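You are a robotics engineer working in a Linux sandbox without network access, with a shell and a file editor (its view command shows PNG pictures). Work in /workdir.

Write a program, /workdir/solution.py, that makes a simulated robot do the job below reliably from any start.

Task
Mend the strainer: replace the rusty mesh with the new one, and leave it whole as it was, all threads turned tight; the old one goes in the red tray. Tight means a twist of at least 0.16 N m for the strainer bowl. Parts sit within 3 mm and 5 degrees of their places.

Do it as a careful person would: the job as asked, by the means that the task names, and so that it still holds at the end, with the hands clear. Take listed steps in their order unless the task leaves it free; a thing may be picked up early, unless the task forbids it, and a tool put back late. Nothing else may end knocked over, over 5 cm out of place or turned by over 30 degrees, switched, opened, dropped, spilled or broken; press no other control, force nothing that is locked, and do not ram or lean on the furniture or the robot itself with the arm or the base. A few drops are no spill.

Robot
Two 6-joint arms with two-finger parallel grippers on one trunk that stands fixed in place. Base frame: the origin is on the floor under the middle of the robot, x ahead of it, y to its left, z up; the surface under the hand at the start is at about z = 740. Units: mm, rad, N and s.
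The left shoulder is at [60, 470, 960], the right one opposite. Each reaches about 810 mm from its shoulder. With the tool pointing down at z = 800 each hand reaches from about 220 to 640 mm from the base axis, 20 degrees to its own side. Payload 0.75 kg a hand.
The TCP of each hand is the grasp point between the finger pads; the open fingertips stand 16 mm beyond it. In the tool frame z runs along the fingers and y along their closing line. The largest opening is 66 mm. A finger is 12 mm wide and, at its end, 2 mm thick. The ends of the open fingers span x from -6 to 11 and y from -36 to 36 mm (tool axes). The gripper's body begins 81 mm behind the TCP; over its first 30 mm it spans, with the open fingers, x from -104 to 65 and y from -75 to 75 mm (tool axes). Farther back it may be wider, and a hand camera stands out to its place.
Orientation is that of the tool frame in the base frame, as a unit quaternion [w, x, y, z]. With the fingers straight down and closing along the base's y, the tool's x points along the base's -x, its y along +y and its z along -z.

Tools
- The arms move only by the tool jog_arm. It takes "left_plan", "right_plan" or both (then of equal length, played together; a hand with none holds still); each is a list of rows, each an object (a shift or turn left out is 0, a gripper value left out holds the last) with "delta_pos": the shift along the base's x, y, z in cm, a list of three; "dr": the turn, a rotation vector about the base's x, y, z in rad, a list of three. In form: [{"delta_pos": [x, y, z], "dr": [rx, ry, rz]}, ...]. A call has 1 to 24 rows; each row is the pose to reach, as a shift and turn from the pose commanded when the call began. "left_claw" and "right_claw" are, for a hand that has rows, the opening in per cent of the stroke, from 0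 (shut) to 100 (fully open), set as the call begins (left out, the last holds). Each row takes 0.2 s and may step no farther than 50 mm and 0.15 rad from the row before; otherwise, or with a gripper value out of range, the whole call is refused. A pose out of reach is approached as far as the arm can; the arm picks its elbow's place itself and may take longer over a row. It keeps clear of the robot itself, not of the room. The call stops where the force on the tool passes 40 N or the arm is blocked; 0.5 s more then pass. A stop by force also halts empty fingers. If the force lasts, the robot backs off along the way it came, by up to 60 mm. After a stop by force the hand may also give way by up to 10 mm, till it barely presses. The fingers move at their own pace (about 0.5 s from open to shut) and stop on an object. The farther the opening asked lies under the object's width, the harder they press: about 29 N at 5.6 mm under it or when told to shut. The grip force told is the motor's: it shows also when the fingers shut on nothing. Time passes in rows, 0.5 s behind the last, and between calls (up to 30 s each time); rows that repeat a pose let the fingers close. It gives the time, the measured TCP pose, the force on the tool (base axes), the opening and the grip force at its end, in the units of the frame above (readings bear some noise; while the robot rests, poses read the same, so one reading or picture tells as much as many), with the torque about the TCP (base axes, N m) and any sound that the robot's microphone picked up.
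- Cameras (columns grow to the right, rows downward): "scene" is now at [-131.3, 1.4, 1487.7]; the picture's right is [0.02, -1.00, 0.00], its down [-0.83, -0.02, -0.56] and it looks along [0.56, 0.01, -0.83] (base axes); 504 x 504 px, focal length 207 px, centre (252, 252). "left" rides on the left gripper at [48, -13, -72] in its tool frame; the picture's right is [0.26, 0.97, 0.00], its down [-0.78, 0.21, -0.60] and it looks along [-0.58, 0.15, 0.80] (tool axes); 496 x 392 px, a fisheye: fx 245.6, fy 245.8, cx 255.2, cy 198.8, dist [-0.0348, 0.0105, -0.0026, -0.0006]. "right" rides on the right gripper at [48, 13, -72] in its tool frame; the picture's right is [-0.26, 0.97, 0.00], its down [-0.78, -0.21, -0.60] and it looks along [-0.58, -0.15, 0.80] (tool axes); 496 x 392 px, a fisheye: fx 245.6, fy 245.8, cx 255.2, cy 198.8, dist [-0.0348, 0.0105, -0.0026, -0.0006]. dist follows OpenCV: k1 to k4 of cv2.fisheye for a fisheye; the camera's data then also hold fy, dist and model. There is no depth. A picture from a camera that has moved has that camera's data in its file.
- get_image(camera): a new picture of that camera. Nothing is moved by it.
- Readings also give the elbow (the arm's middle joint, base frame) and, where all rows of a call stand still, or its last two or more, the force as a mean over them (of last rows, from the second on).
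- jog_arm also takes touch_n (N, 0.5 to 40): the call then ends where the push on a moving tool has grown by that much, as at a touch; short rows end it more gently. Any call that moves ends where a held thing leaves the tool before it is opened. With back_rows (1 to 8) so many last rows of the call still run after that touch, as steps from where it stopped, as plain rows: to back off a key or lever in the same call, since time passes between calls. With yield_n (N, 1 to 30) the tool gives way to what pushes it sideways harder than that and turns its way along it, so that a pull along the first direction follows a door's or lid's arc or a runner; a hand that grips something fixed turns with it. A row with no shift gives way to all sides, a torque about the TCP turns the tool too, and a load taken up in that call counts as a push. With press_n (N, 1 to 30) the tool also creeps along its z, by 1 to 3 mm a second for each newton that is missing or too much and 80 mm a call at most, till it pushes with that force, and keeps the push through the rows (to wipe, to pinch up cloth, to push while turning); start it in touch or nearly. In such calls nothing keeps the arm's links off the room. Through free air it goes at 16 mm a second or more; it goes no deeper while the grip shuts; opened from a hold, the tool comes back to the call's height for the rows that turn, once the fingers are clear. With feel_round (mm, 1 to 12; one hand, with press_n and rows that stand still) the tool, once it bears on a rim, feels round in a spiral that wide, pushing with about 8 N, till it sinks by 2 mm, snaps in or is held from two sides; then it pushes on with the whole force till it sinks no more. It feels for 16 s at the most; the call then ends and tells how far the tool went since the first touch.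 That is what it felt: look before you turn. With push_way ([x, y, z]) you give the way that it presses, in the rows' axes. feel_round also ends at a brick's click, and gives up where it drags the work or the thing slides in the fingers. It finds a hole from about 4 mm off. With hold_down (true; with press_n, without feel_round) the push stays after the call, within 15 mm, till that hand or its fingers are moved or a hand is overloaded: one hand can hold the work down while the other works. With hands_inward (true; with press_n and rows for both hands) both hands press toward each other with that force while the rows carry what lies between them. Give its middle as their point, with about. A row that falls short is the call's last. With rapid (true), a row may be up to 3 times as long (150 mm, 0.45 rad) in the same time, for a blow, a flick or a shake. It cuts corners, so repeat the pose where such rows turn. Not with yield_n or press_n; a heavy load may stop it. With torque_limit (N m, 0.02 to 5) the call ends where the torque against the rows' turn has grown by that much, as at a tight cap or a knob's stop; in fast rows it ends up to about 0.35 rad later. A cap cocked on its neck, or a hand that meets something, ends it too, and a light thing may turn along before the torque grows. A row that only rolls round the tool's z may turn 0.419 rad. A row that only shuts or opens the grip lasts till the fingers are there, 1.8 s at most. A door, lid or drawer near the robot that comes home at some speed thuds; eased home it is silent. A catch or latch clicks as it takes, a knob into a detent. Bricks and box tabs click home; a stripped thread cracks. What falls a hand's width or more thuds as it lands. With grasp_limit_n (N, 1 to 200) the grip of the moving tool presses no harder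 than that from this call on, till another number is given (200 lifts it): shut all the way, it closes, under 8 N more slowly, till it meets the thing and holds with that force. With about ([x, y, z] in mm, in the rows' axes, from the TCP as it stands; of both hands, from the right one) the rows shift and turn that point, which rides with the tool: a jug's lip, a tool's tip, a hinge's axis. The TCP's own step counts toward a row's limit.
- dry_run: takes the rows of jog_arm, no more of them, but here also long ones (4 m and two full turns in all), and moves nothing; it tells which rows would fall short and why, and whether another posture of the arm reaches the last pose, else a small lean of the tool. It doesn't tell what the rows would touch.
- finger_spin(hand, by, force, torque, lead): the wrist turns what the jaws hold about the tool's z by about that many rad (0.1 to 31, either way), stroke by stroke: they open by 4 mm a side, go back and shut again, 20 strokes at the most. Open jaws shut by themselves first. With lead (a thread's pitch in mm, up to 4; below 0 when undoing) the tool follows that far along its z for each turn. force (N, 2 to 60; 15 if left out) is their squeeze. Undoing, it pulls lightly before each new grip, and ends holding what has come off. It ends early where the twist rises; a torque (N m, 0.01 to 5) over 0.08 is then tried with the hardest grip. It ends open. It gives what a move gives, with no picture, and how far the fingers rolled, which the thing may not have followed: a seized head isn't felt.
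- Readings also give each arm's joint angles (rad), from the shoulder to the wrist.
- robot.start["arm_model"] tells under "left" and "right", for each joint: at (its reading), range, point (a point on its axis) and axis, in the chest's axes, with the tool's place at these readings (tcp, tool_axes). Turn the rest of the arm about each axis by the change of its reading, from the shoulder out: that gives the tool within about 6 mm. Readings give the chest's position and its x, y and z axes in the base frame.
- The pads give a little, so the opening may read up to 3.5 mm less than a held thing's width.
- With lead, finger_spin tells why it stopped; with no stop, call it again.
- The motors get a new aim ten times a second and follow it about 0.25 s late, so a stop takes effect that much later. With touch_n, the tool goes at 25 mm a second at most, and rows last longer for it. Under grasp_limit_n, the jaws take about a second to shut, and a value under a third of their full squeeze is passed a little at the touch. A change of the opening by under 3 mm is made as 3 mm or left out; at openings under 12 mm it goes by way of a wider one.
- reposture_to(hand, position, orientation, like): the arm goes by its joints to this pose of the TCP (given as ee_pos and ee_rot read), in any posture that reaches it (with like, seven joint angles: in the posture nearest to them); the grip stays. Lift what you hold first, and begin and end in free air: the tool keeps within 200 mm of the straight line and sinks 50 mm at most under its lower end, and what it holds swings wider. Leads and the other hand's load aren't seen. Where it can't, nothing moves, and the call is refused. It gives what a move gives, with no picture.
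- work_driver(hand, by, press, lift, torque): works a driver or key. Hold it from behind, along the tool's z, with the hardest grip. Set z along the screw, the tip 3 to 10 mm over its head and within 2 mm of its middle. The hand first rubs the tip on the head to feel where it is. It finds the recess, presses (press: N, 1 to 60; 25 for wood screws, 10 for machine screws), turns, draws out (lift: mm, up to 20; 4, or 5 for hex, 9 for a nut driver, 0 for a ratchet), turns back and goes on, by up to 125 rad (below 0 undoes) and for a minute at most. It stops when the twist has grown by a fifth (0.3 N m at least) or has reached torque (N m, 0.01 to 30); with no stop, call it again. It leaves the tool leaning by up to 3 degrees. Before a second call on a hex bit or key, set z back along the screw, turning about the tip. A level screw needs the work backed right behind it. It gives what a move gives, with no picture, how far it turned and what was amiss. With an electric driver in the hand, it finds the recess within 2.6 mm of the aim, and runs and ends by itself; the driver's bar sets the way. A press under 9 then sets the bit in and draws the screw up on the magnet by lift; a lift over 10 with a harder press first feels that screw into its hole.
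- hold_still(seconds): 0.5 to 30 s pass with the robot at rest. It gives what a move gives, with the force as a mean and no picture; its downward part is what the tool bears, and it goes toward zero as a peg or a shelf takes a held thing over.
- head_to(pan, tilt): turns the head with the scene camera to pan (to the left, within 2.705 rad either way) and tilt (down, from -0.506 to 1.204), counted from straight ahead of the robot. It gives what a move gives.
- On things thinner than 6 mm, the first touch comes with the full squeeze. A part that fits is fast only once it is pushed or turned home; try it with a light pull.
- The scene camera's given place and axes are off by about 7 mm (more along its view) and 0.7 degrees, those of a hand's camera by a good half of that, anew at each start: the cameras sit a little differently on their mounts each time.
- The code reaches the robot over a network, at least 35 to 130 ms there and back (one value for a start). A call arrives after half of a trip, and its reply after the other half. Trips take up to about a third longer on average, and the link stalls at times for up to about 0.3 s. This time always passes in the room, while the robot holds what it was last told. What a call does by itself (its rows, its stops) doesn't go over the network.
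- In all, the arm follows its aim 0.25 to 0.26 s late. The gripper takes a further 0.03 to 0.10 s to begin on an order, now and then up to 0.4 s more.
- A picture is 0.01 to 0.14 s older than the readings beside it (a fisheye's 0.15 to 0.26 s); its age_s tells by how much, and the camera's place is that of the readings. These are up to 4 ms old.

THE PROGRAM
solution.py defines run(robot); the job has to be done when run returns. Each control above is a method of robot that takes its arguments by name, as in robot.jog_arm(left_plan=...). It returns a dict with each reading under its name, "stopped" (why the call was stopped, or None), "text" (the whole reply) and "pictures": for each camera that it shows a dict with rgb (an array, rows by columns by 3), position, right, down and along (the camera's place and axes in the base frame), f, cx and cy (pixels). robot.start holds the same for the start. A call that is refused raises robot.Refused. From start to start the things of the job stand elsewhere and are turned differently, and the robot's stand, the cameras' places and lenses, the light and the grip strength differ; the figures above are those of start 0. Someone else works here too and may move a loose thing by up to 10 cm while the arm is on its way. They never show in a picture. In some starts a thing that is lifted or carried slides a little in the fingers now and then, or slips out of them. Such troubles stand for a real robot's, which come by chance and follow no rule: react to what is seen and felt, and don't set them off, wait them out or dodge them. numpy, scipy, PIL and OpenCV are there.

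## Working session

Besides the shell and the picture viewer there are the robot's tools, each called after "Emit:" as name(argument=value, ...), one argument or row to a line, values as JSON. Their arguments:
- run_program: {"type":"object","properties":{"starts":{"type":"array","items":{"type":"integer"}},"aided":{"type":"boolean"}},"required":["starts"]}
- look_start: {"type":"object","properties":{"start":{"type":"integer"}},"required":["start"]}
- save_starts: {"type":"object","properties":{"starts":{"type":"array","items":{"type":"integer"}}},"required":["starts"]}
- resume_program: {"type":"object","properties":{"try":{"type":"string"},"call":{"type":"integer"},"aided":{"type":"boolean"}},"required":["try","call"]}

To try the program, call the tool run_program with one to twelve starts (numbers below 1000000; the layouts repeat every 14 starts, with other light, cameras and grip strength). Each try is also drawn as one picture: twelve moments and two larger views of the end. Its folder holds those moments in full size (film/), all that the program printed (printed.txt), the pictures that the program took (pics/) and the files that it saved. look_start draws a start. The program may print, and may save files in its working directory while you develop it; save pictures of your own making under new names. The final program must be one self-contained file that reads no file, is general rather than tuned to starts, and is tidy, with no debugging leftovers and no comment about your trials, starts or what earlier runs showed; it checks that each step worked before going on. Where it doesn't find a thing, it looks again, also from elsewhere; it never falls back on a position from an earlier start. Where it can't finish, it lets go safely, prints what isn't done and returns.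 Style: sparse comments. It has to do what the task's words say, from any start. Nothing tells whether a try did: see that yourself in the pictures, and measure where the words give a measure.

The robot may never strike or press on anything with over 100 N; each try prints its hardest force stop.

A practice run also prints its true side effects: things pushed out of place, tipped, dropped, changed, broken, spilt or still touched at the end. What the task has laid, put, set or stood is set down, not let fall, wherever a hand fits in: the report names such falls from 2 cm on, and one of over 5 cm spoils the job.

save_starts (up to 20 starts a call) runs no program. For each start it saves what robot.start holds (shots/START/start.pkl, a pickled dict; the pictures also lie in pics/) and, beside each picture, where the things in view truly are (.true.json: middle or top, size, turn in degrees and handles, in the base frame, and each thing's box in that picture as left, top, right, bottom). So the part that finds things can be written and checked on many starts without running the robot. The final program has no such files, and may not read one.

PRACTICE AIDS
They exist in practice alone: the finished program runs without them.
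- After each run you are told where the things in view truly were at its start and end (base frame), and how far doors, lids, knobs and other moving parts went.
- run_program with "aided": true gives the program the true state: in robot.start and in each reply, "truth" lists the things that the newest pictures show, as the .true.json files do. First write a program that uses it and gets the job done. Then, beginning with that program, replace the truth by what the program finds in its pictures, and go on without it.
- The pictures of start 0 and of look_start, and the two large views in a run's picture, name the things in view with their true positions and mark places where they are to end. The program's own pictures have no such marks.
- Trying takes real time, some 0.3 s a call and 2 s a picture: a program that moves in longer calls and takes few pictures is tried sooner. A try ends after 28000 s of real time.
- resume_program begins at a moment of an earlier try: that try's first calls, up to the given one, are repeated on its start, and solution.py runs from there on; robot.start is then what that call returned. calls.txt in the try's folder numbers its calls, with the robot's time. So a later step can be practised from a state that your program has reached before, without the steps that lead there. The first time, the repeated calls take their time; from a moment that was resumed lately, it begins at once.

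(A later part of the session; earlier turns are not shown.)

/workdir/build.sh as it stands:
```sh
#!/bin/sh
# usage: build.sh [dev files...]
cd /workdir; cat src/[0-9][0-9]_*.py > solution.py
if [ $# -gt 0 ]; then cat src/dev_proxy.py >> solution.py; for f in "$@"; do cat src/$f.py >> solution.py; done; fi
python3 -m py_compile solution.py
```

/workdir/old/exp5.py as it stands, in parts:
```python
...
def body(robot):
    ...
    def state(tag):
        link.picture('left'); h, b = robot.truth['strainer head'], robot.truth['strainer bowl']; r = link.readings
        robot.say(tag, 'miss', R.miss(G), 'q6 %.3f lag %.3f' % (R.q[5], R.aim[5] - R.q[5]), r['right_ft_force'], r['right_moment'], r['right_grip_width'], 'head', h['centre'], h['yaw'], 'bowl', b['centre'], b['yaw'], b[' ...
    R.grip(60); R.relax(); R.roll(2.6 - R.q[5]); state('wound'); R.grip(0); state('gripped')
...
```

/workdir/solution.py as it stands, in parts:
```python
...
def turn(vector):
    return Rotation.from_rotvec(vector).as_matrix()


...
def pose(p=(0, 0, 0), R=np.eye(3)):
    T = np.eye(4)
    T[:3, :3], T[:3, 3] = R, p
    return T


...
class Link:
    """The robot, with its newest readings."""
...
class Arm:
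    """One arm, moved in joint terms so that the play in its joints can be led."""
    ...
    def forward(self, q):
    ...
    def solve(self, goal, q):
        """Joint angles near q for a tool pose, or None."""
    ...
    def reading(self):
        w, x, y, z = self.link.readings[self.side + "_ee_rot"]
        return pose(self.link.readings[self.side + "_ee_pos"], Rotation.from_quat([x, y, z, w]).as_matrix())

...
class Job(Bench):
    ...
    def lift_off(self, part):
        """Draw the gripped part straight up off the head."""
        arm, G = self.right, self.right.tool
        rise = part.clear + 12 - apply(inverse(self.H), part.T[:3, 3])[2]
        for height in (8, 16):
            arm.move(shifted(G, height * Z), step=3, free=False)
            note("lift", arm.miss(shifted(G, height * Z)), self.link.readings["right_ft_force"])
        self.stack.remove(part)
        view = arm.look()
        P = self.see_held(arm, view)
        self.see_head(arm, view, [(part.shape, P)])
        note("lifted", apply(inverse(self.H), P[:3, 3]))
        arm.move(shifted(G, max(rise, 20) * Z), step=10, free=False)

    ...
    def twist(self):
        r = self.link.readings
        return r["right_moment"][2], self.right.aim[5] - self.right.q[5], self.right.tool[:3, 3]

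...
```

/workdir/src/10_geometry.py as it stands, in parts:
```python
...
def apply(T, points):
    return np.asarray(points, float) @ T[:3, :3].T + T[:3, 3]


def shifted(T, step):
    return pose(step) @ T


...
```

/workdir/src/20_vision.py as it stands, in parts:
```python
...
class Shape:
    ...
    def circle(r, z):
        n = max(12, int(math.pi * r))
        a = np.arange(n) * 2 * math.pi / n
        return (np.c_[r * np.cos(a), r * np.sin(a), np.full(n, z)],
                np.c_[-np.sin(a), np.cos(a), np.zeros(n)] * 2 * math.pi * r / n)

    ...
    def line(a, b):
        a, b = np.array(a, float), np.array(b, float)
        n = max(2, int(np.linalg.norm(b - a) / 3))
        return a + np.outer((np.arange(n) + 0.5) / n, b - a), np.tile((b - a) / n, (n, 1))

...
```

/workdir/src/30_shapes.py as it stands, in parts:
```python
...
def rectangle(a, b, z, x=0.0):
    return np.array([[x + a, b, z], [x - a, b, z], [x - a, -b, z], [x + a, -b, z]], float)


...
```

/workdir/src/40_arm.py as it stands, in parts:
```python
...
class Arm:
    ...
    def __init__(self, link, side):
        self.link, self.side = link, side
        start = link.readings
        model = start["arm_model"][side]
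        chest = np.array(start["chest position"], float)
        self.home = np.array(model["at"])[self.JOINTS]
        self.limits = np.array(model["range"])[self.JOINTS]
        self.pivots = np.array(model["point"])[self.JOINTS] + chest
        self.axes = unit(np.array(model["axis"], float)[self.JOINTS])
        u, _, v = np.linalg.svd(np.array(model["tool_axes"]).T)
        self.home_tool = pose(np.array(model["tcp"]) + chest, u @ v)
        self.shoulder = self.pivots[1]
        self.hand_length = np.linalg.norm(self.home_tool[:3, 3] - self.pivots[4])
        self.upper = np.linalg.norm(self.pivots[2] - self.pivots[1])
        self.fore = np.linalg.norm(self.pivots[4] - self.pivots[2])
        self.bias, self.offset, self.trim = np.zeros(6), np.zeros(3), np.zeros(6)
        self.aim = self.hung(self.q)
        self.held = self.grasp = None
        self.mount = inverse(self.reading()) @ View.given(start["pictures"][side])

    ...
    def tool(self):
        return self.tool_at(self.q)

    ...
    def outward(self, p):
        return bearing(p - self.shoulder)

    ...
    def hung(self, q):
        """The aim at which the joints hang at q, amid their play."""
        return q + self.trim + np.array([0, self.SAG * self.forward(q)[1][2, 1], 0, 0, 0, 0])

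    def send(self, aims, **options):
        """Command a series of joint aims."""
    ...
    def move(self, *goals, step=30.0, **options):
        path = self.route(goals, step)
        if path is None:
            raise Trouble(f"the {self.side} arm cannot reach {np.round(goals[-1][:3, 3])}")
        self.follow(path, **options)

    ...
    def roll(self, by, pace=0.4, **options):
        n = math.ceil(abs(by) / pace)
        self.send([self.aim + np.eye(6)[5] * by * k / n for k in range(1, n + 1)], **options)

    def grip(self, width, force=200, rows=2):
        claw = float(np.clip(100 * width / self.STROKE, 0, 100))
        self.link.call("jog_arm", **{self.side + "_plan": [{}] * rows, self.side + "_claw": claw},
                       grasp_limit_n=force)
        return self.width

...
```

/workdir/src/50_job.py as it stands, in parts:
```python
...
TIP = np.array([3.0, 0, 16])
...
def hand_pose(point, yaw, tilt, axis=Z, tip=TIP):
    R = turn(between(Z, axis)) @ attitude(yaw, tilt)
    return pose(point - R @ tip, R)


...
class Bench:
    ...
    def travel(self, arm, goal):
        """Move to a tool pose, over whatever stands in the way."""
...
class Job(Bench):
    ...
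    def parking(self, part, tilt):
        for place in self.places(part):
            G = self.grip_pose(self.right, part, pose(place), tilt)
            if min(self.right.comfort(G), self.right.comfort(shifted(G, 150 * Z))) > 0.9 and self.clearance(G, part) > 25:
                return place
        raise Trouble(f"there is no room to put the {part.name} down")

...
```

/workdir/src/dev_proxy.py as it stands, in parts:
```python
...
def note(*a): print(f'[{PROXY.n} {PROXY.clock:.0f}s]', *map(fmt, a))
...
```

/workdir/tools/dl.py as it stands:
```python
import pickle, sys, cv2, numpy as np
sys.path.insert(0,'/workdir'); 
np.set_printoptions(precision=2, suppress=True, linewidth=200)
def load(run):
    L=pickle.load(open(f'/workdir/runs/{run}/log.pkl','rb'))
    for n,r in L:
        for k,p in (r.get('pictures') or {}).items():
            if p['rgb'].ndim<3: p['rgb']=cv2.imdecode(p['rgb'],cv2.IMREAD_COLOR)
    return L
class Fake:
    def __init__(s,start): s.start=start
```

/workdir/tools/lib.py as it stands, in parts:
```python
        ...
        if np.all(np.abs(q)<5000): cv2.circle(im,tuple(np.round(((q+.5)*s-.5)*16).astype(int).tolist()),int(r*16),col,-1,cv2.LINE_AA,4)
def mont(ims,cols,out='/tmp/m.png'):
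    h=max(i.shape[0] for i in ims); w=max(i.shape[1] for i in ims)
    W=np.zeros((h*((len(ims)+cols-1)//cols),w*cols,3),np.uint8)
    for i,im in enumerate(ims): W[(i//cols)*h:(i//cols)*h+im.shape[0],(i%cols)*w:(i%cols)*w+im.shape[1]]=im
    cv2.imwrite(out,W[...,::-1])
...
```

```bash
cd /workdir && cat > tools/s1.py <<'EOF'
import sys; sys.path.insert(0,'/workdir/tools')
from dl import *
import solution as S
from solution import *
np.set_printoptions(precision=1, suppress=True, linewidth=200)
def trace(run, side='right'):
    L=load(run); link=Link(Fake(L[0][1])); A=Arm(link,side)
    C=A.forward(A.aim)[0]; out=[]; q0=A.q; aim=A.aim.copy()
    for i,(n,r) in enumerate(L[1:],1):
        link.readings.update(r)
        if n!='jog_arm': continue
        kw=r['_call'][1]; plan=kw.get(side+'_plan')
        if not plan: continue
        aims=[]
        for row in plan:
            T=pose(C[:3,3]+10*np.array(row.get('delta_pos',[0,0,0.])), turn(row.get('dr',[0,0,0.]))@C[:3,:3])
            aim=A.solve(T,aim); aims.append(aim)
        C=T; q=A.q
        out.append(dict(i=i,aim=aim,aims=np.array(aims),q=q,dq=q-q0,n=len(plan),lever=A.forward(q)[1][2],claw=kw.get(side+'_claw'),p=A.reading()[:3,3],C=C,f=r[side+'_ft_force'],t=r['clock'])); q0=q
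    return out
if __name__=='__main__':
  for o in trace(sys.argv[1]):
    r=(o['aim']-o['q']); r[1]-=4.4e-5*o['lever'][1]
    print(o['i'],o['n'],'res',r*1e3,'dq',o['dq']*1e3,'lev',o['lever'][1:3].round(),o['claw'] if o['claw'] is not None else '', o['p'])
EOF
python3 tools/s1.py 013_start7 | sed -n 1,75p
```

```text
3 11 res [-6.5  8.9  4.6  1.3 -6.2 -6.1] dq [-563.3 -194.6  574.9    3.9 -385.2 -864.4] lev [-316. -292.]  [ 361.1 -374.2 1004.6]
5 2 res [-6.5  8.9  4.6  1.3 -6.2 -6.1] dq [0. 0. 0. 0. 0. 0.] lev [-316. -292.] 100.0 [ 361.1 -374.2 1004.6]
6 11 res [ -1.6  10.1 -11.5  -2.1   1.7   0.2] dq [ 433.8  441.9 -401.3   -2.4 -151.    -8.5] lev [-464. -312.]  [ 401.8 -157.2  954.2]
8 13 res [-1.1 11.7 -6.2  4.3 -0.5 -0.7] dq [ -169.3   332.5  -582.3   173.9   255.5 -1068.3] lev [-550. -319.]  [ 503.2 -143.7  967.1]
10 22 res [ -0.4   6.1   4.2  -6.5 -11.2   1.4] dq [ 332.1    6.8   -9.3 -342.7    8.1 2144.2] lev [-550. -318.]  [426.1 -58.9 966.1]
12 14 res [ -0.4 -18.6  11.9  -2.2 -12.7  -0.4] dq [ -168.7  -166.    333.    173.2  -369.3 -1073.1] lev [-550. -354.]  [ 466.8 -100.9  956.6]
14 2 res [ -0.2 -15.3   4.4   0.1  -2.9  -0.9] dq [-0.1 -3.2  7.5 -2.3 -9.8  0.6] lev [-550. -355.] 67.27272727272727 [ 467.2 -101.2  956.3]
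15 6 res [ 1.7 13.7 -9.6 -8.8 -3.5  0.2] dq [  26.1  108.6 -175.4  -17.4  -18.5  -18.6] lev [-593. -374.]  [490.7 -63.2 959.4]
17 5 res [-1.9  9.9 11.8  3.2 -8.1 -6.7] dq [  8.3  10.7  17.3 -25.4 -22.2  16.7] lev [-593. -372.]  [490.6 -62.6 948.4]
19 7 res [ -3.4   9.9  16.4   7.9 -14.1 -10.2] dq [ -5.6  18.8  57.8   6.6 -74.7  -5.2] lev [-593. -367.]  [491.8 -64.1 921.3]
21 4 res [ -0.3 -21.5  20.5   0.3 -12.4   0.5] dq [ -3.2   1.9  11.1  12.2 -14.1 -14. ] lev [-593. -367.]  [491.5 -64.1 917.1]
23 4 res [  3.2 -22.   18.1  -3.1 -14.8   5.6] dq [ 2.4 -3.6  2.4 -6.5 11.8  5.5] lev [-590. -365.]  [489.4 -65.7 917.5]
25 3 res [  3.4 -20.4  14.9  -1.   -9.    5.1] dq [  0.4  -4.5   4.3  -1.8 -18.8   2.4] lev [-593. -369.]  [491.3 -63.9 920. ]
27 1 res [ 0.5 -8.8  8.9  1.7 -6.5  2. ] dq [ 0.1 -0.4  0.9 -1.  -2.3  0.6] lev [-593. -369.]  [491.5 -63.8 920.1]
28 2 res [ 1.3 -9.   9.4 -4.1 -6.7  6. ] dq [-0.8  0.2 -0.5  5.8  0.2 -3.9] lev [-593. -369.] 0.0 [491.2 -63.4 920.1]
30 6 res [ -0.3 -27.2  -7.3  -0.7   1.6   3.6] dq [ 1.6 -0.2 -5.  -1.2 14.5  0.7] lev [-592. -368.]  [489.7 -63.9 921. ]
31 9 res [ -4.9 -32.4 -16.4   0.2  -2.5   7.9] dq [ 1.6 -1.  -7.2  4.5 26.6 -8.1] lev [-588. -365.]  [486.3 -64.9 922.3]
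33 16 res [ -1.    0.9  12.6  -2.8 -14.8  -0. ] dq [  -3.9  -25.2 -302.9   -1.4  300.7    9.4] lev [-592. -373.]  [ 490.7  -65.  1027.8]
34 17 res [ -1.1  12.1  13.8   4.  -12.9  -6.7] dq [ 326.6   23.   425.2   11.9 -397.2   -0.2] lev [-574. -351.]  [327.5  37.8 886.3]
36 6 res [-2.6 12.1  9.7 -1.9 -9.2 -3.8] dq [ -3.5   4.4  44.5  -5.2 -62.2  -4. ] lev [-573. -348.]  [329.2  35.2 872.4]
37 7 res [  2.7  13.9  12.3  -2.5 -13.4   1.7] dq [  0.2  17.5   8.5   0.8 -26.3  -5.4] lev [-574. -346.]  [329.3  36.  861.2]
38 4 res [  3.2  17.8  15.6  -5.  -15.1   6.8] dq [-0.5  1.3  0.1  2.1 -6.8 -1.6] lev [-575. -346.]  [329.8  37.  860.9]
39 1 res [-1.1  0.2  3.7  1.7 -5.  -0.3] dq [ 0.3 -0.7  1.7 -0.9 -2.8 -2. ] lev [-575. -347.]  [329.8  37.1 860.9]
40 2 res [-1.  -0.6  5.8 -1.6 -6.8 -0.1] dq [-0.   0.8 -2.1  3.3  1.7 -0.2] lev [-575. -347.] 61.21212121212121 [329.5  37.5 861. ]
41 7 res [ -0.7 -19.2  -3.5  -2.8  -7.6   3.5] dq [ -0.3 -30.6 -31.7   1.2  74.4  -4.1] lev [-573. -351.]  [328.7  35.7 884.5]
43 2 res [ -0.  -20.1  -1.6  -4.4 -10.4   4.9] dq [-0.7  0.8 -1.9  1.6  2.8 -1.4] lev [-573. -351.] 100.0 [328.8  35.6 884.5]
44 11 res [ 3.2 10.1 -3.2 -6.4 -4.4  6.2] dq [-321.1  281.8 -697.4  -21.9  722.1   16.2] lev [-578. -306.]  [481.7 -75.1 925.9]
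46 5 res [ 1.3  9.1  8.   0.8 -9.7 -1.1] dq [ 10.   30.  -20.7   2.7 -12.4   7.8] lev [-583. -307.]  [480.9 -67.1 914.9]
48 4 res [-3.5 -3.2 16.9  1.1 -9.6 -3. ] dq [-2.5 11.7 15.8 -0.3 -1.6 -4. ] lev [-580. -302.]  [479.7 -70.4 903.3]
50 4 res [ -3.5 -38.5  45.5   1.3 -30.   -1.8] dq [ -1.   -0.3 -24.   -0.4  18.   -1.6] lev [-581. -303.]  [480.7 -70.3 910.7]
52 9 res [ -2.7  -2.1  24.4   0.3 -25.7   0.8] dq [  -1.2   82.1   23.     1.5 -122.9    2. ] lev [-594. -307.]  [490.9 -61.  856.1]
54 4 res [ -1.2 -20.7   8.5  -2.   -3.6  -0.3] dq [ -4.   -8.6  42.3  10.1 -14.1  -6. ] lev [-589. -303.]  [487.3 -65.  848.3]
56 3 res [  1.3 -22.   37.2  -4.  -28.5  -0.1] dq [  2.6   1.4 -52.   -3.6  30.6   3.8] lev [-594. -308.]  [490.2 -61.1 863.2]
58 6 res [ -2.4  -0.9  22.6  -1.  -17.2  -1. ] dq [ -1.3   5.3  37.8  -3.1 -29.1  -3. ] lev [-591. -304.]  [489.2 -64.  848.7]
60 1 res [ -0.8 -12.4  19.4   0.7 -14.2  -0.8] dq [ 0.6  0.1 -1.2 -1.5 -2.7  0.8] lev [-592. -305.]  [489.7 -63.4 849. ]
61 24 res [ -0.6 -14.   31.2   1.3 -20.3   0. ] dq [  -0.2    1.6  -11.8   -0.7    6.1 2817.9] lev [-593. -306.]  [490.5 -62.9 851.6]
62 2 res [ -2.6  -8.3  20.8  -0.6 -15.1   0.8] dq [ 2.  -5.7 10.4  1.9 -5.2 -0.8] lev [-592. -306.] 0.0 [489.  -62.2 851.8]
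63 1 res [ -2.6  -8.3  20.6  -0.6 -15.  -36.4] dq [-0.  -0.1  0.1  0.  -0.1 -2.8] lev [-592. -306.]  [489.  -62.2 851.8]
64 1 res [ -2.4  -7.5  19.5  -1.2 -14.2 -42.9] dq [ -0.2  -0.7   1.1   0.6  -0.8 -33.5] lev [-592. -306.]  [489.  -62.2 851.9]
65 1 res [ -2.4  -3.   10.6  -1.6  -7.4 -38. ] dq [ -0.   -4.6   8.9   0.4  -6.9 -44.9] lev [-592. -306.]  [488.9 -62.2 851.9]
66 1 res [ -2.3  -1.7   8.   -2.3  -5.7 -39. ] dq [ -0.1  -1.3   2.6   0.7  -1.7 -39. ] lev [-592. -306.]  [488.8 -62.2 851.9]
67 1 res [ -1.8  -8.4  21.2  -3.7 -15.6 -33.9] dq [ -0.4   6.7 -13.2   1.4  10.  -45.1] lev [-592. -306.]  [488.9 -62.1 851.9]
68 24 res [ -1.4  -8.3  22.3  -3.5 -28.2  -8.6] dq [   -0.5    -0.2    -1.1    -0.2    12.5 -2312.9] lev [-590. -304.]  [487.7 -63.8 852.3]
69 24 res [  1.3  -6.9  22.7  -3.7 -21.2  -2.4] dq [   -2.6    -1.3    -0.4     0.3    -7.  -2293.8] lev [-592. -305.]  [489.7 -63.7 853.2]
70 9 res [ -1.   -9.1  28.3  -1.2 -21.1 -10.3] dq [   2.2    2.2   -5.6   -2.5   -0.1 -850. ] lev [-593. -306.]  [489.8 -62.5 853.6]
71 1 res [ -0.3 -10.5  14.7  -0.8 -15.1   2.2] dq [ 0.1 -1.8  3.6  0.  -1.8 -2.2] lev [-592. -306.]  [489.6 -62.6 853.6]
72 2 res [ -0.3 -10.5  14.7  -0.8 -15.1   2.2] dq [0. 0. 0. 0. 0. 0.] lev [-592. -306.] 100.0 [489.6 -62.6 853.6]
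73 24 res [ -0.8 -10.3  32.5  -0.  -25.8   5.4] dq [   0.6   -0.1  -17.8   -0.8   10.7 2997.2] lev [-594. -308.]  [490.9 -61.3 859.1]
74 21 res [ -0.6 -11.5  19.2   1.1 -13.5   2.4] dq [  -0.2    1.2   13.3   -1.1  -12.2 2628.5] lev [-594. -307.]  [490.6 -62.  854.4]
75 2 res [ -3.4 -10.5  18.3   1.2 -13.6   0.6] dq [ 2.8 -1.   0.9 -0.1  0.1  1.7] lev [-593. -307.] 0.0 [489.4 -60.9 854.7]
76 24 res [ -1.4  -5.5   9.6  -1.7 -28.8 -15.8] dq [   -2.     -5.1     8.7     2.9    15.2 -2342.1] lev [-589. -304.]  [486.9 -64.3 855. ]
77 24 res [  4.   -5.2  11.    2.3 -13.2 -11.5] dq [   -5.4    -0.2    -1.3    -4.    -15.6 -2362.8] lev [-593. -307.]  [491.9 -64.7 855.6]
78 9 res [  2.1  -7.1  16.   -0.   -8.4 -10. ] dq [   1.8    2.    -5.     2.4   -4.8 -886. ] lev [-594. -308.]  [492.1 -62.4 856. ]
79 1 res [ -0.3 -11.7  17.4  -0.8 -16.6   1.8] dq [ 0.1 -0.7  1.   0.  -0.3 -1.9] lev [-594. -308.]  [492.  -62.4 856.1]
80 2 res [ -0.3 -11.7  17.4  -0.8 -16.6   1.8] dq [-0.  0. -0. -0.  0.  0.] lev [-594. -308.] 100.0 [492.  -62.4 856.1]
81 24 res [ -0.6 -11.9  29.2   0.6 -21.3   9.9] dq [   0.3    0.3  -11.9   -1.4    4.8 3186.9] lev [-596. -310.]  [493.4 -61.4 859.6]
82 18 res [ -0.6 -14.2  26.2   0.4 -18.9   4.3] dq [   0.     2.3    3.     0.2   -2.4 2401.8] lev [-595. -309.]  [492.9 -61.7 857.3]
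83 2 res [-3.9 -9.4 16.4 -2.5 -9.1  2.1] dq [ 3.3 -4.8  9.8  2.9 -9.7  2.2] lev [-596. -310.] 0.0 [491.4 -59.6 857.2]
84 24 res [  2.1 -14.9  27.4  -1.9 -44.  -11.5] dq [   -6.      5.2   -10.9    -0.6    34.9 -2344.2] lev [-591. -305.]  [490.4 -65.8 857.2]
85 24 res [ 12.4  -8.1  15.7   5.5  -6.7 -10.7] dq [  -10.4    -6.5    11.7    -7.4   -37.3 -2358.5] lev [-596. -311.]  [499.5 -67.4 857.8]
86 9 res [ 10.3 -13.4  28.1   2.2  -8.5  -6.5] dq [   2.1    5.4  -12.4    3.3    1.8 -888.3] lev [-598. -312.]  [499.4 -64.9 858.4]
87 1 res [ -0.3 -10.7  14.7   0.2 -13.2   1.7] dq [ 0.1 -1.6  3.6 -1.  -3.7 -1.7] lev [-598. -312.]  [499.6 -64.9 858.3]
88 2 res [ 0.3 -9.  12.6 -2.2 -9.   2.3] dq [-0.5 -1.7  2.1  2.4 -4.2 -0.6] lev [-599. -313.] 100.0 [499.9 -64.4 858.7]
89 24 res [  0.3  -7.7  25.1  -0.1 -16.    4.3] dq [  -0.    -1.2  -12.6   -2.2    7.  3194.4] lev [-600. -315.]  [501.4 -63.8 863.3]
90 18 res [ 0.5 -9.3 12.9 -0.8 -7.1  5.4] dq [  -0.2    1.6   12.2    0.7   -8.8 2396.2] lev [-599. -313.]  [500.5 -64.5 858.6]
91 2 res [-6.8 -9.7 11.9 -0.3 -6.  -1.9] dq [ 7.2  0.3  1.  -0.5 -1.1  7.3] lev [-599. -313.] 0.0 [497.6 -61.4 858.1]
92 24 res [  6.6 -11.9  17.8  -6.  -34.1 -10.2] dq [  -13.3     2.     -5.9     5.7    28.1 -2351.4] lev [-595. -309.]  [499.1 -69.5 858.4]
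93 24 res [ 10.3 -11.7  39.4   3.7 -27.9  -5.1] dq [   -3.7     0.1   -21.6    -9.7    -6.2 -2364.8] lev [-600. -314.]  [505.9 -68.6 865.2]
94 9 res [ 10.1  -7.2  27.5   0.9 -15.8  -6.1] dq [   0.2   -4.5   11.9    2.8  -12.2 -883.9] lev [-601. -315.]  [505.7 -67.9 864.3]
95 1 res [-0.3 -8.4 10.7 -0.5 -8.8  1.6] dq [ 0.1 -3.9  7.6 -0.3 -8.1 -1.6] lev [-601. -316.]  [506.  -67.6 864.4]
96 2 res [-0.9 -9.1 11.   0.6 -6.6  0.9] dq [ 0.6  0.7 -0.3 -1.1 -2.1  0.7] lev [-601. -316.] 100.0 [506.2 -67.2 864.1]
97 21 res [ -0.6 -12.9  38.5   1.6 -25.3   3.8] dq [  -0.3    3.9  -27.5   -1.    18.6 2793.8] lev [-603. -318.]  [507.8 -66.4 870.2]
98 10 res [ -3.4 -32.   23.9   3.7 -18.9  -3.9] dq [   2.8 -123.9    9.2   -2.1  115.5    0.8] lev [-585. -315.]  [493.9 -77.6 939. ]
99 2 res [ -3.4 -32.   23.9   3.7 -18.9  -3.9] dq [0. 0. 0. 0. 0. 0.] lev [-585. -315.] 100.0 [493.9 -77.6 939. ]
100 7 res [  0.6 -18.4   9.9   0.9  -4.9  -4. ] dq [  19.8 -246.6  504.3   13.3 -494.8  -13.8] lev [-587. -361.]  [485.2 -65.6 933. ]
```

```bash
cd /workdir && cat > tools/s2.py <<'EOF'
import sys; sys.path.insert(0,'/workdir/tools')
from s1 import *
import matplotlib; matplotlib.use('Agg'); import matplotlib.pyplot as plt
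runs=sys.argv[1:]
fig,ax=plt.subplots(len(runs),6,figsize=(16,3*len(runs)))
for a,run in zip(ax,runs):
    L=load(run); A=Arm(Link(Fake(L[0][1])),'right'); O=trace(run)
    R=[];Tq=[];W=[]
    for o in O:
        r=(o['aim']-o['q']); r[1]-=4.4e-5*o['lever'][1]
        J=A.forward(o['q'])[1]; rep=L[o['i']][1]
        tau=-(J[:3].T@np.array(rep['right_ft_force'])/1e3+J[3:].T@np.array(rep['right_moment']))
        R.append(r*1e3);Tq.append(tau);W.append(rep['right_grip_width'])
    R=np.array(R);Tq=np.array(Tq)
    for j in range(6): a[j].scatter(R[:,j],Tq[:,j],s=8,c=np.arange(len(R))); a[j].grid()
plt.tight_layout(); plt.savefig('/tmp/m.png',dpi=80)
EOF
python3 tools/s2.py 013_start5 012_start0 011_start0; grep -n "def roll" -A8 runs/010_start0/solution.py; grep -n "rolls" runs/010_start0/solution.py; sed -n 60,80p runs/010_start0/calls.txt
```

```text
611:    def roll(self, by, pace=0.4, **options):
612-        n = math.ceil(abs(by) / pace)
613-        return self.send([self.aim + np.eye(6)[5] * by * k / n for k in range(1, n + 1)], **options)
614-
615-    def grip(self, width, force=200, rows=2):
616-        claw = float(np.clip(100 * width / self.STROKE, 0, 100))
617-        self.link.call("jog_arm", **{self.side + "_plan": [{}] * rows, self.side + "_claw": claw},
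618-                       grasp_limit_n=force)
619-        return self.width
559:            rolls = np.linalg.norm(shift) < 1e-3 and np.linalg.norm(np.cross(twist, T[:3, 2])) < 1e-4
561:                    math.ceil(np.linalg.norm(twist) / (0.41 if rolls else 0.14)))
60 84.9 s get_image
61 85.7 s jog_arm
62 85.8 s get_image
63 88.7 s jog_arm
64 88.8 s get_image
65 91.9 s jog_arm
66 92.0 s get_image
67 95.0 s jog_arm
68 95.0 s get_image
69 96.4 s jog_arm
70 96.4 s get_image
71 97.2 s jog_arm
72 99.4 s jog_arm
73 104.7 s jog_arm
74 108.5 s jog_arm
75 110.2 s jog_arm
76 110.2 s get_image
77 113.2 s jog_arm
78 113.2 s get_image
79 116.2 s jog_arm
80 116.2 s get_imageTraceback (most recent call last):
  File "/workdir/tools/s2.py", line 3, in <module>
    import matplotlib; matplotlib.use('Agg'); import matplotlib.pyplot as plt
    ^^^^^^^^^^^^^^^^^
ModuleNotFoundError: No module named 'matplotlib'
```

```bash
cd /workdir && cat > tools/plot.py <<'EOF'
import numpy as np, cv2
def scatter(x,y,title='',w=260,h=220,c=None,line=False):
    x=np.asarray(x,float);y=np.asarray(y,float); im=np.full((h,w,3),255,np.uint8)
    lo=np.array([x.min(),y.min()]);hi=np.array([x.max(),y.max()]); sp=(hi-lo)+1e-9
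    P=lambda a,b:(int(10+(a-lo[0])/sp[0]*(w-20)),int(h-20-(b-lo[1])/sp[1]*(h-50)))
    cv2.line(im,P(lo[0],0),P(hi[0],0),(200,200,200));cv2.line(im,P(0,lo[1]),P(0,hi[1]),(200,200,200))
    for k,(a,b) in enumerate(zip(x,y)): cv2.circle(im,P(a,b),2,(0,0,200) if c is None else [(0,0,200),(220,0,0),(0,150,0),(200,150,0),(0,0,0)][int(c[k])%5],-1)
    cv2.putText(im,title,(4,12),0,.4,(0,0,0)); cv2.putText(im,'x %.3g..%.3g y %.3g..%.3g'%(lo[0],hi[0],lo[1],hi[1]),(4,h-4),0,.38,(0,0,0)); cv2.rectangle(im,(0,0),(w-1,h-1),(0,0,0))
    return im
EOF
cat > tools/s2.py <<'EOF'
import sys; sys.path.insert(0,'/workdir/tools')
from s1 import *
from plot import *; from lib import mont
runs=sys.argv[1:]; ims=[]
for run in runs:
    L=load(run); A=Arm(Link(Fake(L[0][1])),'right'); O=trace(run)
    R=[];Tq=[];W=[]
    for o in O:
        r=(o['aim']-o['q']); r[1]-=4.4e-5*o['lever'][1]
        J=A.forward(o['q'])[1]; rep=L[o['i']][1]
        tau=-(J[:3].T@np.array(rep['right_ft_force'])/1e3+J[3:].T@np.array(rep['right_moment']))
        R.append(r*1e3);Tq.append(tau);W.append(rep['right_grip_width'])
    R=np.array(R);Tq=np.array(Tq)
    ims+=[scatter(R[:,j],Tq[:,j],f'{run} j{j}',c=np.arange(len(R))*3//len(R)) for j in range(6)]
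mont(ims,6)
EOF
python3 tools/s2.py 013_start5 012_start0 011_start0
```

```text
(no output)
```

View /tmp/m.png

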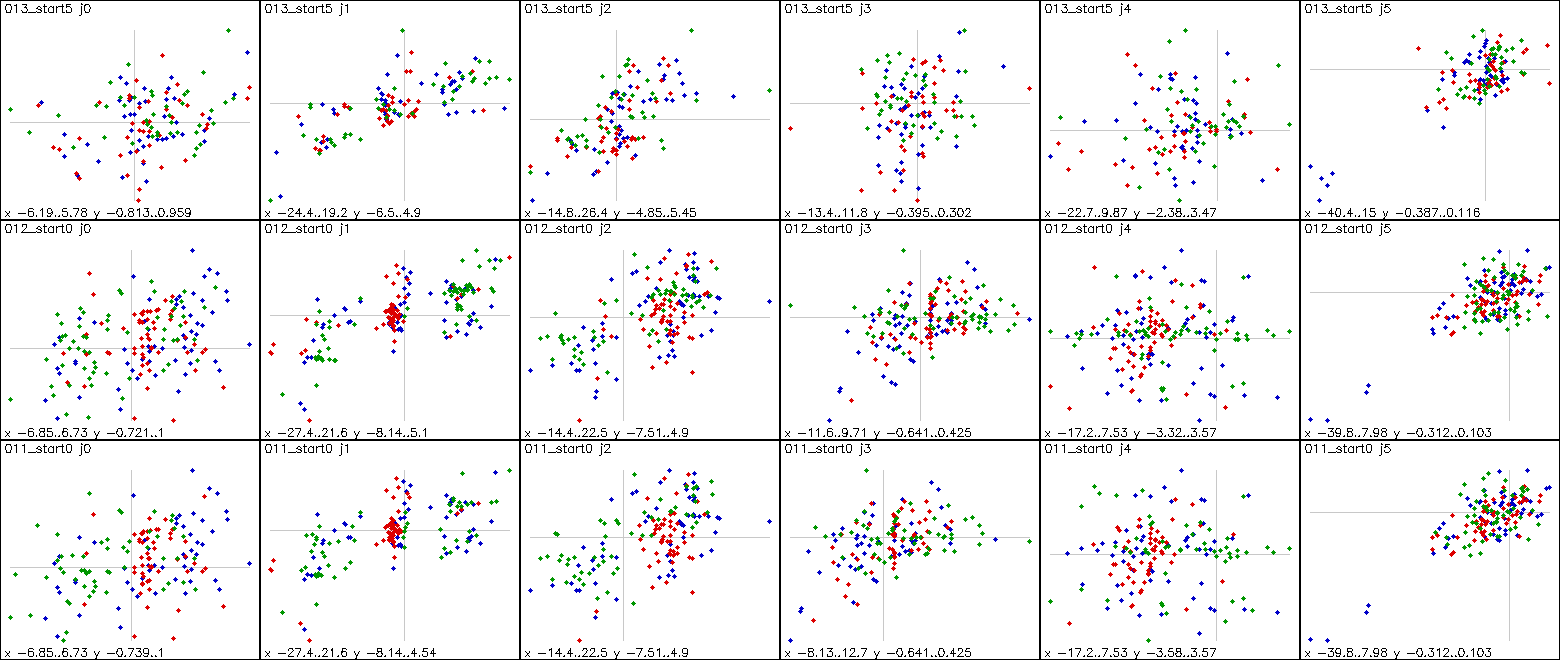

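```bash
cd /workdir && tail -32 old/exp8.py; tail -60 runs/012_start0/printed.txt | cut -c1-220
```

```text
    grasp = inverse(G) @ H @ pose(SEAT * Z)
    def measure(part, grasp, shape, H):
        v = R.look(); T = R.tool
        p = refine(v, part, T @ grasp, [.05, .05, 1e-3, 2, 2, 2], blur=5)
        h = find(v, shape, H, 8, 60, blockers=[(part, p.T)])
        rel = inverse(h.T) @ p.T; g = inverse(T) @ p.T; out = turn(-y0 * Z)
        robot.say('  rel', out @ h.T[:3, :3] @ rel[:3, 3], 'tilt', np.degrees(out @ h.T[:3, :3] @ rel[:3, 2])[:2], 'grasp', g[:3, 3], np.degrees(g[:3, 2]), 'H', h.p, 'sc %.2f %.2f' % (p.score, h.score), link.readings['right_ft_force'])
        return g, h.T, rel
    def over(H, grasp, z, off=(0, 0)):
        P = R.tool @ grasp
        return pose(apply(H, z * Z) + turn(y0 * Z) @ np.r_[off, 0], turn(between(P[:3, 2], H[:3, 2])) @ P[:3, :3]) @ inverse(grasp)
    def go(G, free=True, **kw):
        t = R.trim.copy(); R.move(G, free=free, **kw); R.trim = (R.trim + t) / 2
    grasp, H, rel = measure(TUBE, grasp, BARE, H)
    go(over(H, grasp, 124)); grasp, H, rel = measure(TUBE, grasp, BARE, H)
    for off, how in (((0, 0), ''), ((0, 0), ''), ((1.5, 0), 'dither'), ((0, -2), 'dither'), ((-2, 1), 'feel')):
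        robot.say('=== try', off, how)
        go(over(H, grasp, 78, off), step=10); grasp, H, rel = measure(TUBE, grasp, BARE, H)
        go(over(H, grasp, 73, off)); grasp, H, rel = measure(TUBE, grasp, BARE, H)
        G = over(H, grasp, 64, off); go(G, False, step=3); measure(TUBE, grasp, BARE, H); tr('strainer head', 'rusty mesh')
        if R.miss(G)[2] < -2.5:
            if how == 'feel':
                r = link.call('jog_arm', right_plan=[{}] * 2, press_n=8, feel_round=4, push_way=[0, 0, -1]); robot.say(r['stopped'], {k: v for k, v in r.items() if not k.startswith(('left', 'chest', 'text', 'truth', 'pict', '_'))})
                measure(TUBE, grasp, BARE, H); tr('strainer head', 'rusty mesh'); R.grip(45); robot.say(R.tool[:3, 3]); link.call('hold_still', seconds=1); robot.say(R.tool[:3, 3]); break
            for rad in (1.5, 3, 4.5):
                J = R.forward(R.q)[1]; M = np.linalg.inv(J[:2, 3:5]); a0 = R.aim
                for half in (0, 1):
                    R.send([a0 + np.r_[0, 0, 0, M @ (rad * heading(a)[:2]), 0] for a in np.arange(1, 5) * math.pi / 4 + half * math.pi]); robot.say('dither', rad, R.miss(G), link.readings['right_ft_force'])
                R.send([a0]); robot.say('dither', rad, R.miss(G))
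                if R.miss(G)[2] > -2: break
        G = over(H, grasp, 55); go(G, False, step=3); robot.say('home', R.miss(G)); grasp, H, rel = measure(TUBE, grasp, BARE, H); tr('strainer head', 'rusty mesh')
        go(over(H, grasp, 95), step=8)
[214] H [435.2 -99.5 746.2] [ -1.1  -2.6 100. ] 0.658693959105705
[216] H [438.4 -98.2 739.4] [-3.4 -0.6 99.9] 0.7344625658148083
[218] H [437.1 -99.7 742.2] [ -1.9   0.2 100. ] 0.7138624207241546
[222] settle [-0.9  0.4 -3.2] [ 1.5 -0.7 -0. ] [-0.9 -0.1 -0.3] [-0.6  0.5  0.1]
[224] grip 28.8 [-0.5  0.6  0.9]
[225] ('strainer head', [431.0, -101.0, 799.0], -77.0, 0) ('rusty mesh', [431.0, -102.0, 824.0], -77.0, 0)
[226] lift [-0.2 -0.3  2.3] [6.0, 5.6, -5.0]
[228] ('strainer head', [431.0, -101.0, 799.0], -77.0, 0) ('rusty mesh', [431.0, -101.0, 827.0], -77.0, 0)
[229] lift [0.4 0.4 4.8] [1.3, 1.8, -7.3]
[231] ('strainer head', [431.0, -101.0, 799.0], -77.0, 0) ('rusty mesh', [430.0, -102.0, 832.0], -77.0, 0)
[232] lift [0.5 0.4 4.4] [1.4, 0.5, -7.2]
[234] ('strainer head', [431.0, -101.0, 799.0], -77.0, 0) ('rusty mesh', [430.0, -103.0, 860.0], -77.0, 0)
[235] lift [ 1.2 -0.1  3.6] [1.0, 1.3, -7.2]
--- live from here ---
[237] ('strainer head', [431.0, -101.0, 799.0], -77.0, 0) ('rusty mesh', [428.0, -103.0, 896.0], -77.0, 0)
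[238]   rel [ -1.5   1.5 130.6] tilt [ 1.  -0.2] grasp [12.5  0.4 48.6] [-18.1  -0.9 -54.3] H [437.  -99.7 740.2] sc 0.83 0.69 [1.0, 1.3, -7.2]
[240]   rel [  0.4   1.3 122.6] tilt [0.9 0.5] grasp [12.5  0.4 48.6] [-18.1  -0.9 -54.4] H [436.8 -99.6 740.4] sc 0.84 0.68 [-0.3, -1.4, 3.9]
[240] === try (0, 0) 
[242]   rel [ 0.7  1.5 78.2] tilt [0.4 0.5] grasp [12.3  0.4 48.5] [-17.9  -0.9 -54.4] H [ 436.8 -100.   741. ] sc 0.79 0.70 [1.4, 0.8, 4.2]
[244]   rel [ 0.5  1.7 73. ] tilt [0.4 0.5] grasp [12.7  0.4 48.1] [-18.   -1.  -54.4] H [ 437.  -100.2  741. ] sc 0.78 0.69 [0.4, 1.4, 3.8]
[246]   rel [ 0.1 -0.1 63.9] tilt [1.3 0.7] grasp [13.2  0.3 47.9] [-18.9  -0.7 -54.1] H [436.6 -99.9 741.3] sc 0.77 0.67 [0.5, 2.3, 3.8]
[246] ('strainer head', [431.0, -101.0, 799.0], -77.0, 0) ('rusty mesh', [431.0, -102.0, 829.0], -77.0, 1)
[247] home [-0.3 -0.2 -4. ]
[248]   rel [ 1.3  0.1 58.6] tilt [0.7 0.7] grasp [12.9  0.3 48.2] [-18.7  -0.7 -54.2] H [ 436.6 -100.2  741.3] sc 0.75 0.67 [-1.0, 0.1, 9.0]
[248] ('strainer head', [431.0, -101.0, 799.0], -77.0, 0) ('rusty mesh', [431.0, -101.0, 824.0], -77.0, 1)
[249] === try (0, 0) 
[251]   rel [ 0.5  0.7 79.6] tilt [ 0.9 -0.2] grasp [13.3  0.4 48.1] [-19.4  -0.9 -53.9] H [436.8 -99.8 741. ] sc 0.80 0.70 [1.2, 1.0, 4.1]
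[253]   rel [ 0.7  1.1 73. ] tilt [0.4 0.6] grasp [13.5  0.5 47.9] [-19.4  -0.9 -53.9] H [ 436.6 -100.   741.2] sc 0.74 0.70 [-0.6, 0.7, 2.0]
[255]   rel [ 0.9  0.5 64.9] tilt [1.6 0.9] grasp [14.4  0.2 47.7] [-20.7  -0.6 -53.4] H [ 436.6 -100.5  741.4] sc 0.76 0.69 [0.4, 1.6, 4.7]
[255] ('strainer head', [431.0, -101.0, 799.0], -77.0, 0) ('rusty mesh', [431.0, -101.0, 831.0], -77.0, 1)
[256] home [-0.4 -0.5 -3.7]
[257]   rel [ 1.1  0.4 58.4] tilt [1.3 0.8] grasp [14.1  0.2 47.7] [-20.4  -0.6 -53.5] H [ 436.5 -100.2  741.6] sc 0.75 0.68 [0.1, 0.2, 8.7]
[257] ('strainer head', [431.0, -101.0, 799.0], -77.0, 0) ('rusty mesh', [431.0, -100.0, 824.0], -77.0, 1)
[258] === try (1.5, 0) dither
[260]   rel [ 2.2  1.2 80.8] tilt [ 0.8 -0.1] grasp [14.5  0.4 47.7] [-21.   -0.8 -53.3] H [ 437.  -100.4  741.3] sc 0.82 0.71 [0.8, 0.4, 4.9]
[262]   rel [ 1.6 -0.6 73.3] tilt [0.7 0.5] grasp [14.5  0.3 47.7] [-20.9  -0.7 -53.3] H [ 436.7 -100.2  741.3] sc 0.78 0.69 [-0.5, -0.1, 3.4]
[264]   rel [ 2.4  0.5 68.4] tilt [2.5 0.7] grasp [15.9  0.  47.2] [-23.3  -0.4 -52.4] H [ 436.9 -100.2  741.1] sc 0.76 0.68 [0.4, -1.5, 7.7]
[264] ('strainer head', [431.0, -101.0, 799.0], -77.0, 0) ('rusty mesh', [433.0, -99.0, 834.0], -78.0, 2)
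[265] dither 1.5 [-0.  -0.4 -0.1] [-2.9, -4.3, 1.6]
[266] dither 1.5 [ 0.2 -0.4 -0. ] [-3.6, -4.4, 1.9]
[267] dither 1.5 [ 0.5 -0.3  0.2]
[268] home [-1.4 -2.1 -4.3]
[269]   rel [ 1.3  0.2 58.7] tilt [3.8 0.9] grasp [16.2 -0.2 47.2] [-24.4  -0.2 -51.9] H [ 437.  -100.   741.8] sc 0.75 0.66 [1.5, 1.2, 9.9]
[269] ('strainer head', [431.0, -101.0, 799.0], -77.0, 0) ('rusty mesh', [432.0, -100.0, 825.0], -78.0, 3)
[270] === try (0, -2) dither
[272]   rel [ 1.2 -0.5 80.8] tilt [0.7 0.1] grasp [16.8  0.  46.8] [-24.8  -0.3 -51.6] H [ 436.5 -100.4  742.1] sc 0.82 0.71 [1.0, 0.2, 3.5]
[274]   rel [ 0.1 -2.1 72.4] tilt [0.9 0.6] grasp [17.  -0.  46.7] [-24.9  -0.3 -51.6] H [ 436.4 -100.7  742.2] sc 0.76 0.71 [-3.4, -4.1, 2.1]
[276]   rel [ 1.5 -0.3 65. ] tilt [0.9 0.5] grasp [16.7 -0.  47.1] [-24.9  -0.4 -51.6] H [ 436.5 -100.2  742. ] sc 0.75 0.67 [0.6, -0.3, 4.2]
[276] ('strainer head', [431.0, -101.0, 799.0], -77.0, 0) ('rusty mesh', [431.0, -101.0, 831.0], -78.0, 0)
[277] home [-0.6 -0.3 -2.8]
[278]   rel [ 1.9 -0.3 57.9] tilt [0.6 0.7] grasp [16.5 -0.1 46.9] [-24.8  -0.2 -51.7] H [ 436.5 -100.4  742.1] sc 0.74 0.67 [-0.5, -0.6, 8.2]
[278] ('strainer head', [431.0, -101.0, 799.0], -77.0, 0) ('rusty mesh', [431.0, -101.0, 824.0], -78.0, 0)
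[279] === try (-2, 1) feel
[281]   rel [-0.7  0.4 79.9] tilt [0.6 0.2] grasp [17.2  0.1 46.7] [-25.3  -0.4 -51.4] H [ 436.5 -100.7  742.1] sc 0.80 0.69 [1.2, 0.7, 4.1]
[283]   rel [-0.9  1.1 74.4] tilt [0.5 0.2] grasp [17.2  0.1 46.6] [-25.2  -0.4 -51.4] H [ 436.5 -100.4  741.7] sc 0.79 0.71 [2.2, 0.6, 4.4]
[285]   rel [-0.2  0.2 65.4] tilt [0.2 0.6] grasp [17.   0.  46.5] [-24.9  -0.3 -51.6] H [ 436.3 -100.1  742.1] sc 0.72 0.69 [0.7, -0.2, 3.7]
[285] ('strainer head', [431.0, -101.0, 799.0], -77.0, 0) ('rusty mesh', [430.0, -102.0, 831.0], -79.0, 1)
[286] home [-0.4 -0.6 -3.3]
[287]   rel [ 1.9 -0.1 58.2] tilt [0.5 1. ] grasp [17.  -0.3 46.5] [-25.3   0.  -51.4] H [ 436.4 -100.4  742. ] sc 0.69 0.66 [-8.2, -9.0, 7.1]
[287] ('strainer head', [431.0, -101.0, 799.0], -77.0, 0) ('rusty mesh', [431.0, -101.0, 824.0], -79.0, 0)
```

```bash
cd /workdir && python3 - <<'EOF'
import re
s=open('src/40_arm.py').read()
s=s.replace("""        self.shoulder = self.pivots[1]
        self.hand_length = np.linalg.norm(self.home_tool[:3, 3] - self.pivots[4])
""","""        self.axes[5], self.pivots[5] = self.home_tool[:3, 2], self.home_tool[:3, 3]
        self.shoulder = self.pivots[1]
        self.hand_length = np.linalg.norm(self.home_tool[:3, 3] - self.pivots[4])
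""")
open('src/40_arm.py','w').write(s)
EOF
python3 - <<'EOF'
import sys; sys.path.insert(0,'/workdir/tools')
from dl import *
L=load('013_start5'); m=L[0][1]['arm_model']['right']; print(np.array(m['axis'])[-1], np.array(m['tool_axes'])[2], np.array(m['point'])[-1], m['tcp'])
EOF
grep -n "=====" runs/013_start5/printed.txt; grep -E "(cover|bowl|keeper) \[" runs/013_start5/printed.txt
cat > src/e1.py <<'EOF'
RESUME=('013_start5',146)
def body(job):
    R=job.right; link=job.link
    R.axes[5], R.pivots[5] = R.home_tool[:3, 2], R.home_tool[:3, 3]
    place=job.parking(job.cover,0.5); note('place',place)
    job.travel(R, hand_pose(place+60*Z,R.outward(place),0.0))
    try:
        R.roll(2.0,0.4); note('rolled',R.q, R.tool[:3,3]); R.roll(-2.0,0.4); note('rolled',R.q, R.tool[:3,3])
    except Exception as e: note('roll failed',repr(e))
    R.grip(0)
    def st(tag):
        r=link.readings; J=R.forward(R.q)[1]
        tau=-(J[:3].T@np.array(r['right_ft_force'])/1e3+J[3:].T@np.array(r['right_moment']))
        print(tag,'lag',(R.aim-R.hung(R.q))*1e3,'tau',np.array2string(tau,precision=2),'f',r['right_ft_force'],'m',r['right_moment'],'tip',apply(R.tool,TIP), 'lev',J[2,[1,2,4]])
    for tilt in (0.6,0.2):
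        G=hand_pose(place,R.outward(place),tilt)
        R.move(shifted(G,30*Z)); R.move(shifted(G,10*Z),step=10); R.move(shifted(G,-8*Z),step=3,free=False); st('touch')
        a0=R.aim.copy(); J=R.forward(R.q)[1]
        K=np.array([250,250,200,40,40,9.])
        for f in (5,10,15,20,25):
            try: R.send([a0+J[:3].T@(-f*Z)/1e3/K]*4)
            except Stopped as e: note(e); break
            st(f'press {f}')
        R.move(shifted(G,30*Z))
EOF
./build.sh e1
```

```text
[-0.02 -0.   -1.  ] [-0.01 -0.   -1.  ] [ 360.9 -327.6  264.7] [359.5, -328.0, 169.7]
1:[0 0s] ===== finding the strainer
4:[4 7s] ===== sighting it with the right hand
11:[13 25s] ===== taking off the cover
33:[38 59s] ===== unscrewing the bowl
56:[90 189s] ===== taking off the bowl
80:[118 226s] ===== taking off the keeper
105:[146 262s] ===== putting the rusty mesh in the tray
128:[173 298s] ===== end
[38 59s] cover [432.6  -6.3 737.6] [-0.1 -0.1 57.3] 0.763 0.479
[118 226s] bowl [308.9  20.2 738.8] [ 0.9  0.  57.3] 0.765 0.694
[146 262s] keeper [553.7 -81.9 736.1] [ 0.4  0.5 57.3] 0.826 0.826
```

Emit:
resume_program(
  try="013_start5",
  call=146,
  aided=true,
)

```text
start 5: the program crashed; ended at 262 s after 0 calls; force stops 0; side effects: none; picture: runs/014_start5/film.png
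truly, at the start (base frame, mm): strainer head middle [359.0, -150.0, 799.0], turned -45.0 degrees; new mesh middle [373.0, 214.0, 774.0], turned 71.0 degrees; strainer cover middle [359.0, -150.0, 856.0], turned -45.0 degrees; scrap top [403.0, -370.0, 744.0], turned -100.0 degrees; red tray middle [403.0, -370.0, 755.0], turned -100.0 degrees; strainer board middle [462.0, 190.0, 744.0], turned -80.0 degrees
truly, at the end (base frame, mm): strainer head middle [359.0, -150.0, 799.0], turned -45.0 degrees; new mesh middle [373.0, 214.0, 774.0], turned 71.0 degrees; mesh keeper middle [547.0, -73.0, 748.0], turned -53.0 degrees; strainer bowl middle [301.0, 24.0, 786.0], turned 172.0 degrees; strainer cover middle [424.0, 0.0, 798.0], turned -40.0 degrees; rusty mesh middle [360.0, -150.0, 824.0], turned -45.0 degrees; scrap top [403.0, -370.0, 744.0], turned -100.0 degrees; leaflet middle [755.0, -126.0, 873.0], turned -90.0 degrees; strainer board middle [462.0, 190.0, 744.0], turned -80.0 degrees; red tray middle [403.0, -370.0, 755.0], turned -100.0 degrees; purple towel middle [611.0, 468.0, 768.0], its own corners [[577.0, 507.0, 775.0], [549.0, 437.0, 803.0], [700.0, 412.0, 786.0], [702.0, 532.0, 757.0]], 19% lying open; green linen box middle [610.0, 470.0, 775.0], turned -90.0 degrees
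[146 262s] place [460. -10. 740.]
Traceback (most recent call last):
  File "solution.py", line 1314, in run
    try: body(JOB)
         ~~~~^^^^^
  File "solution.py", line 1326, in body
    job.travel(R, hand_pose(place+60*Z,R.outward(place),0.0))
    ~~~~~~~~~~^^^^^^^^^^^^^^^^^^^^^^^^^^^^^^^^^^^^^^^^^^^^^^^
  File "solution.py", line 922, in travel
    arm.move(*raised, goal, step=36)
    ~~~~~~~~^^^^^^^^^^^^^^^^^^^^^^^^
  File "solution.py", line 829, in move
    raise Trouble(f"the {self.side} arm cannot reach {np.round(goals[-1][:3, 3])}")
<run_path>.Trouble: the right arm cannot reach [462.  -8. 816.]
```

```bash
cd /workdir && sed -i 's/place=job.parking(job.cover,0.5)/place=np.array([520,-250,740.])/' src/e1.py && ./build.sh e1
```

```text
(no output)
```

Emit:
resume_program(
  try="013_start5",
  call=146,
  aided=true,
)

```text
start 5: the program crashed; ended at 273 s after 5 calls; force stops 0; side effects: none; picture: runs/015_start5/film.png
truly, at the start (base frame, mm): strainer head middle [359.0, -150.0, 799.0], turned -45.0 degrees; new mesh middle [373.0, 214.0, 774.0], turned 71.0 degrees; strainer cover middle [359.0, -150.0, 856.0], turned -45.0 degrees; scrap top [403.0, -370.0, 744.0], turned -100.0 degrees; red tray middle [403.0, -370.0, 755.0], turned -100.0 degrees; strainer board middle [462.0, 190.0, 744.0], turned -80.0 degrees
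truly, at the end (base frame, mm): strainer head middle [359.0, -150.0, 799.0], turned -45.0 degrees; new mesh middle [373.0, 214.0, 774.0], turned 71.0 degrees; mesh keeper middle [547.0, -73.0, 748.0], turned -53.0 degrees; strainer bowl middle [301.0, 24.0, 786.0], turned 172.0 degrees; strainer cover middle [424.0, 0.0, 798.0], turned -40.0 degrees; rusty mesh middle [360.0, -150.0, 824.0], turned -45.0 degrees; scrap top [403.0, -370.0, 744.0], turned -100.0 degrees; red tray middle [403.0, -370.0, 755.0], turned -100.0 degrees; leaflet middle [755.0, -126.0, 873.0], turned -90.0 degrees; strainer board middle [462.0, 190.0, 744.0], turned -80.0 degrees; purple towel middle [611.0, 468.0, 768.0], its own corners [[577.0, 507.0, 775.0], [549.0, 437.0, 803.0], [700.0, 412.0, 786.0], [702.0, 532.0, 757.0]], 19% lying open; green linen box middle [610.0, 470.0, 775.0], turned -90.0 degrees; teal t-shirt middle [790.0, -563.0, 770.0], its own corners (two of the hem, then the upper outer ends) [[736.0, -579.0, 741.0], [748.0, -517.0, 741.0], [772.0, -467.0, 741.0], [835.0, -581.0, 741.0]], the middle of its top edge [778.0, -512.0, 773.0], 21% lying open
[146 262s] place [ 520. -250.  740.]
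[148 266s] rolled [0.4 0.7 1.3 0.1 1.1 1.9] [ 519.2 -248.5  813.9]
[149 268s] rolled [ 0.4  0.7  1.3  0.1  1.1 -0.1] [ 519.6 -248.6  812.9]
Traceback (most recent call last):
  File "solution.py", line 1314, in run
    try: body(JOB)
         ~~~~^^^^^
  File "solution.py", line 1337, in body
    R.move(shifted(G,30*Z)); R.move(shifted(G,10*Z),step=10); R.move(shifted(G,-8*Z),step=3,free=False); st('touch')
                             ~~~~~~^^^^^^^^^^^^^^^^^^^^^^^^^
  File "solution.py", line 829, in move
    raise Trouble(f"the {self.side} arm cannot reach {np.round(goals[-1][:3, 3])}")
<run_path>.Trouble: the right arm cannot reach [ 514. -253.  765.]
```

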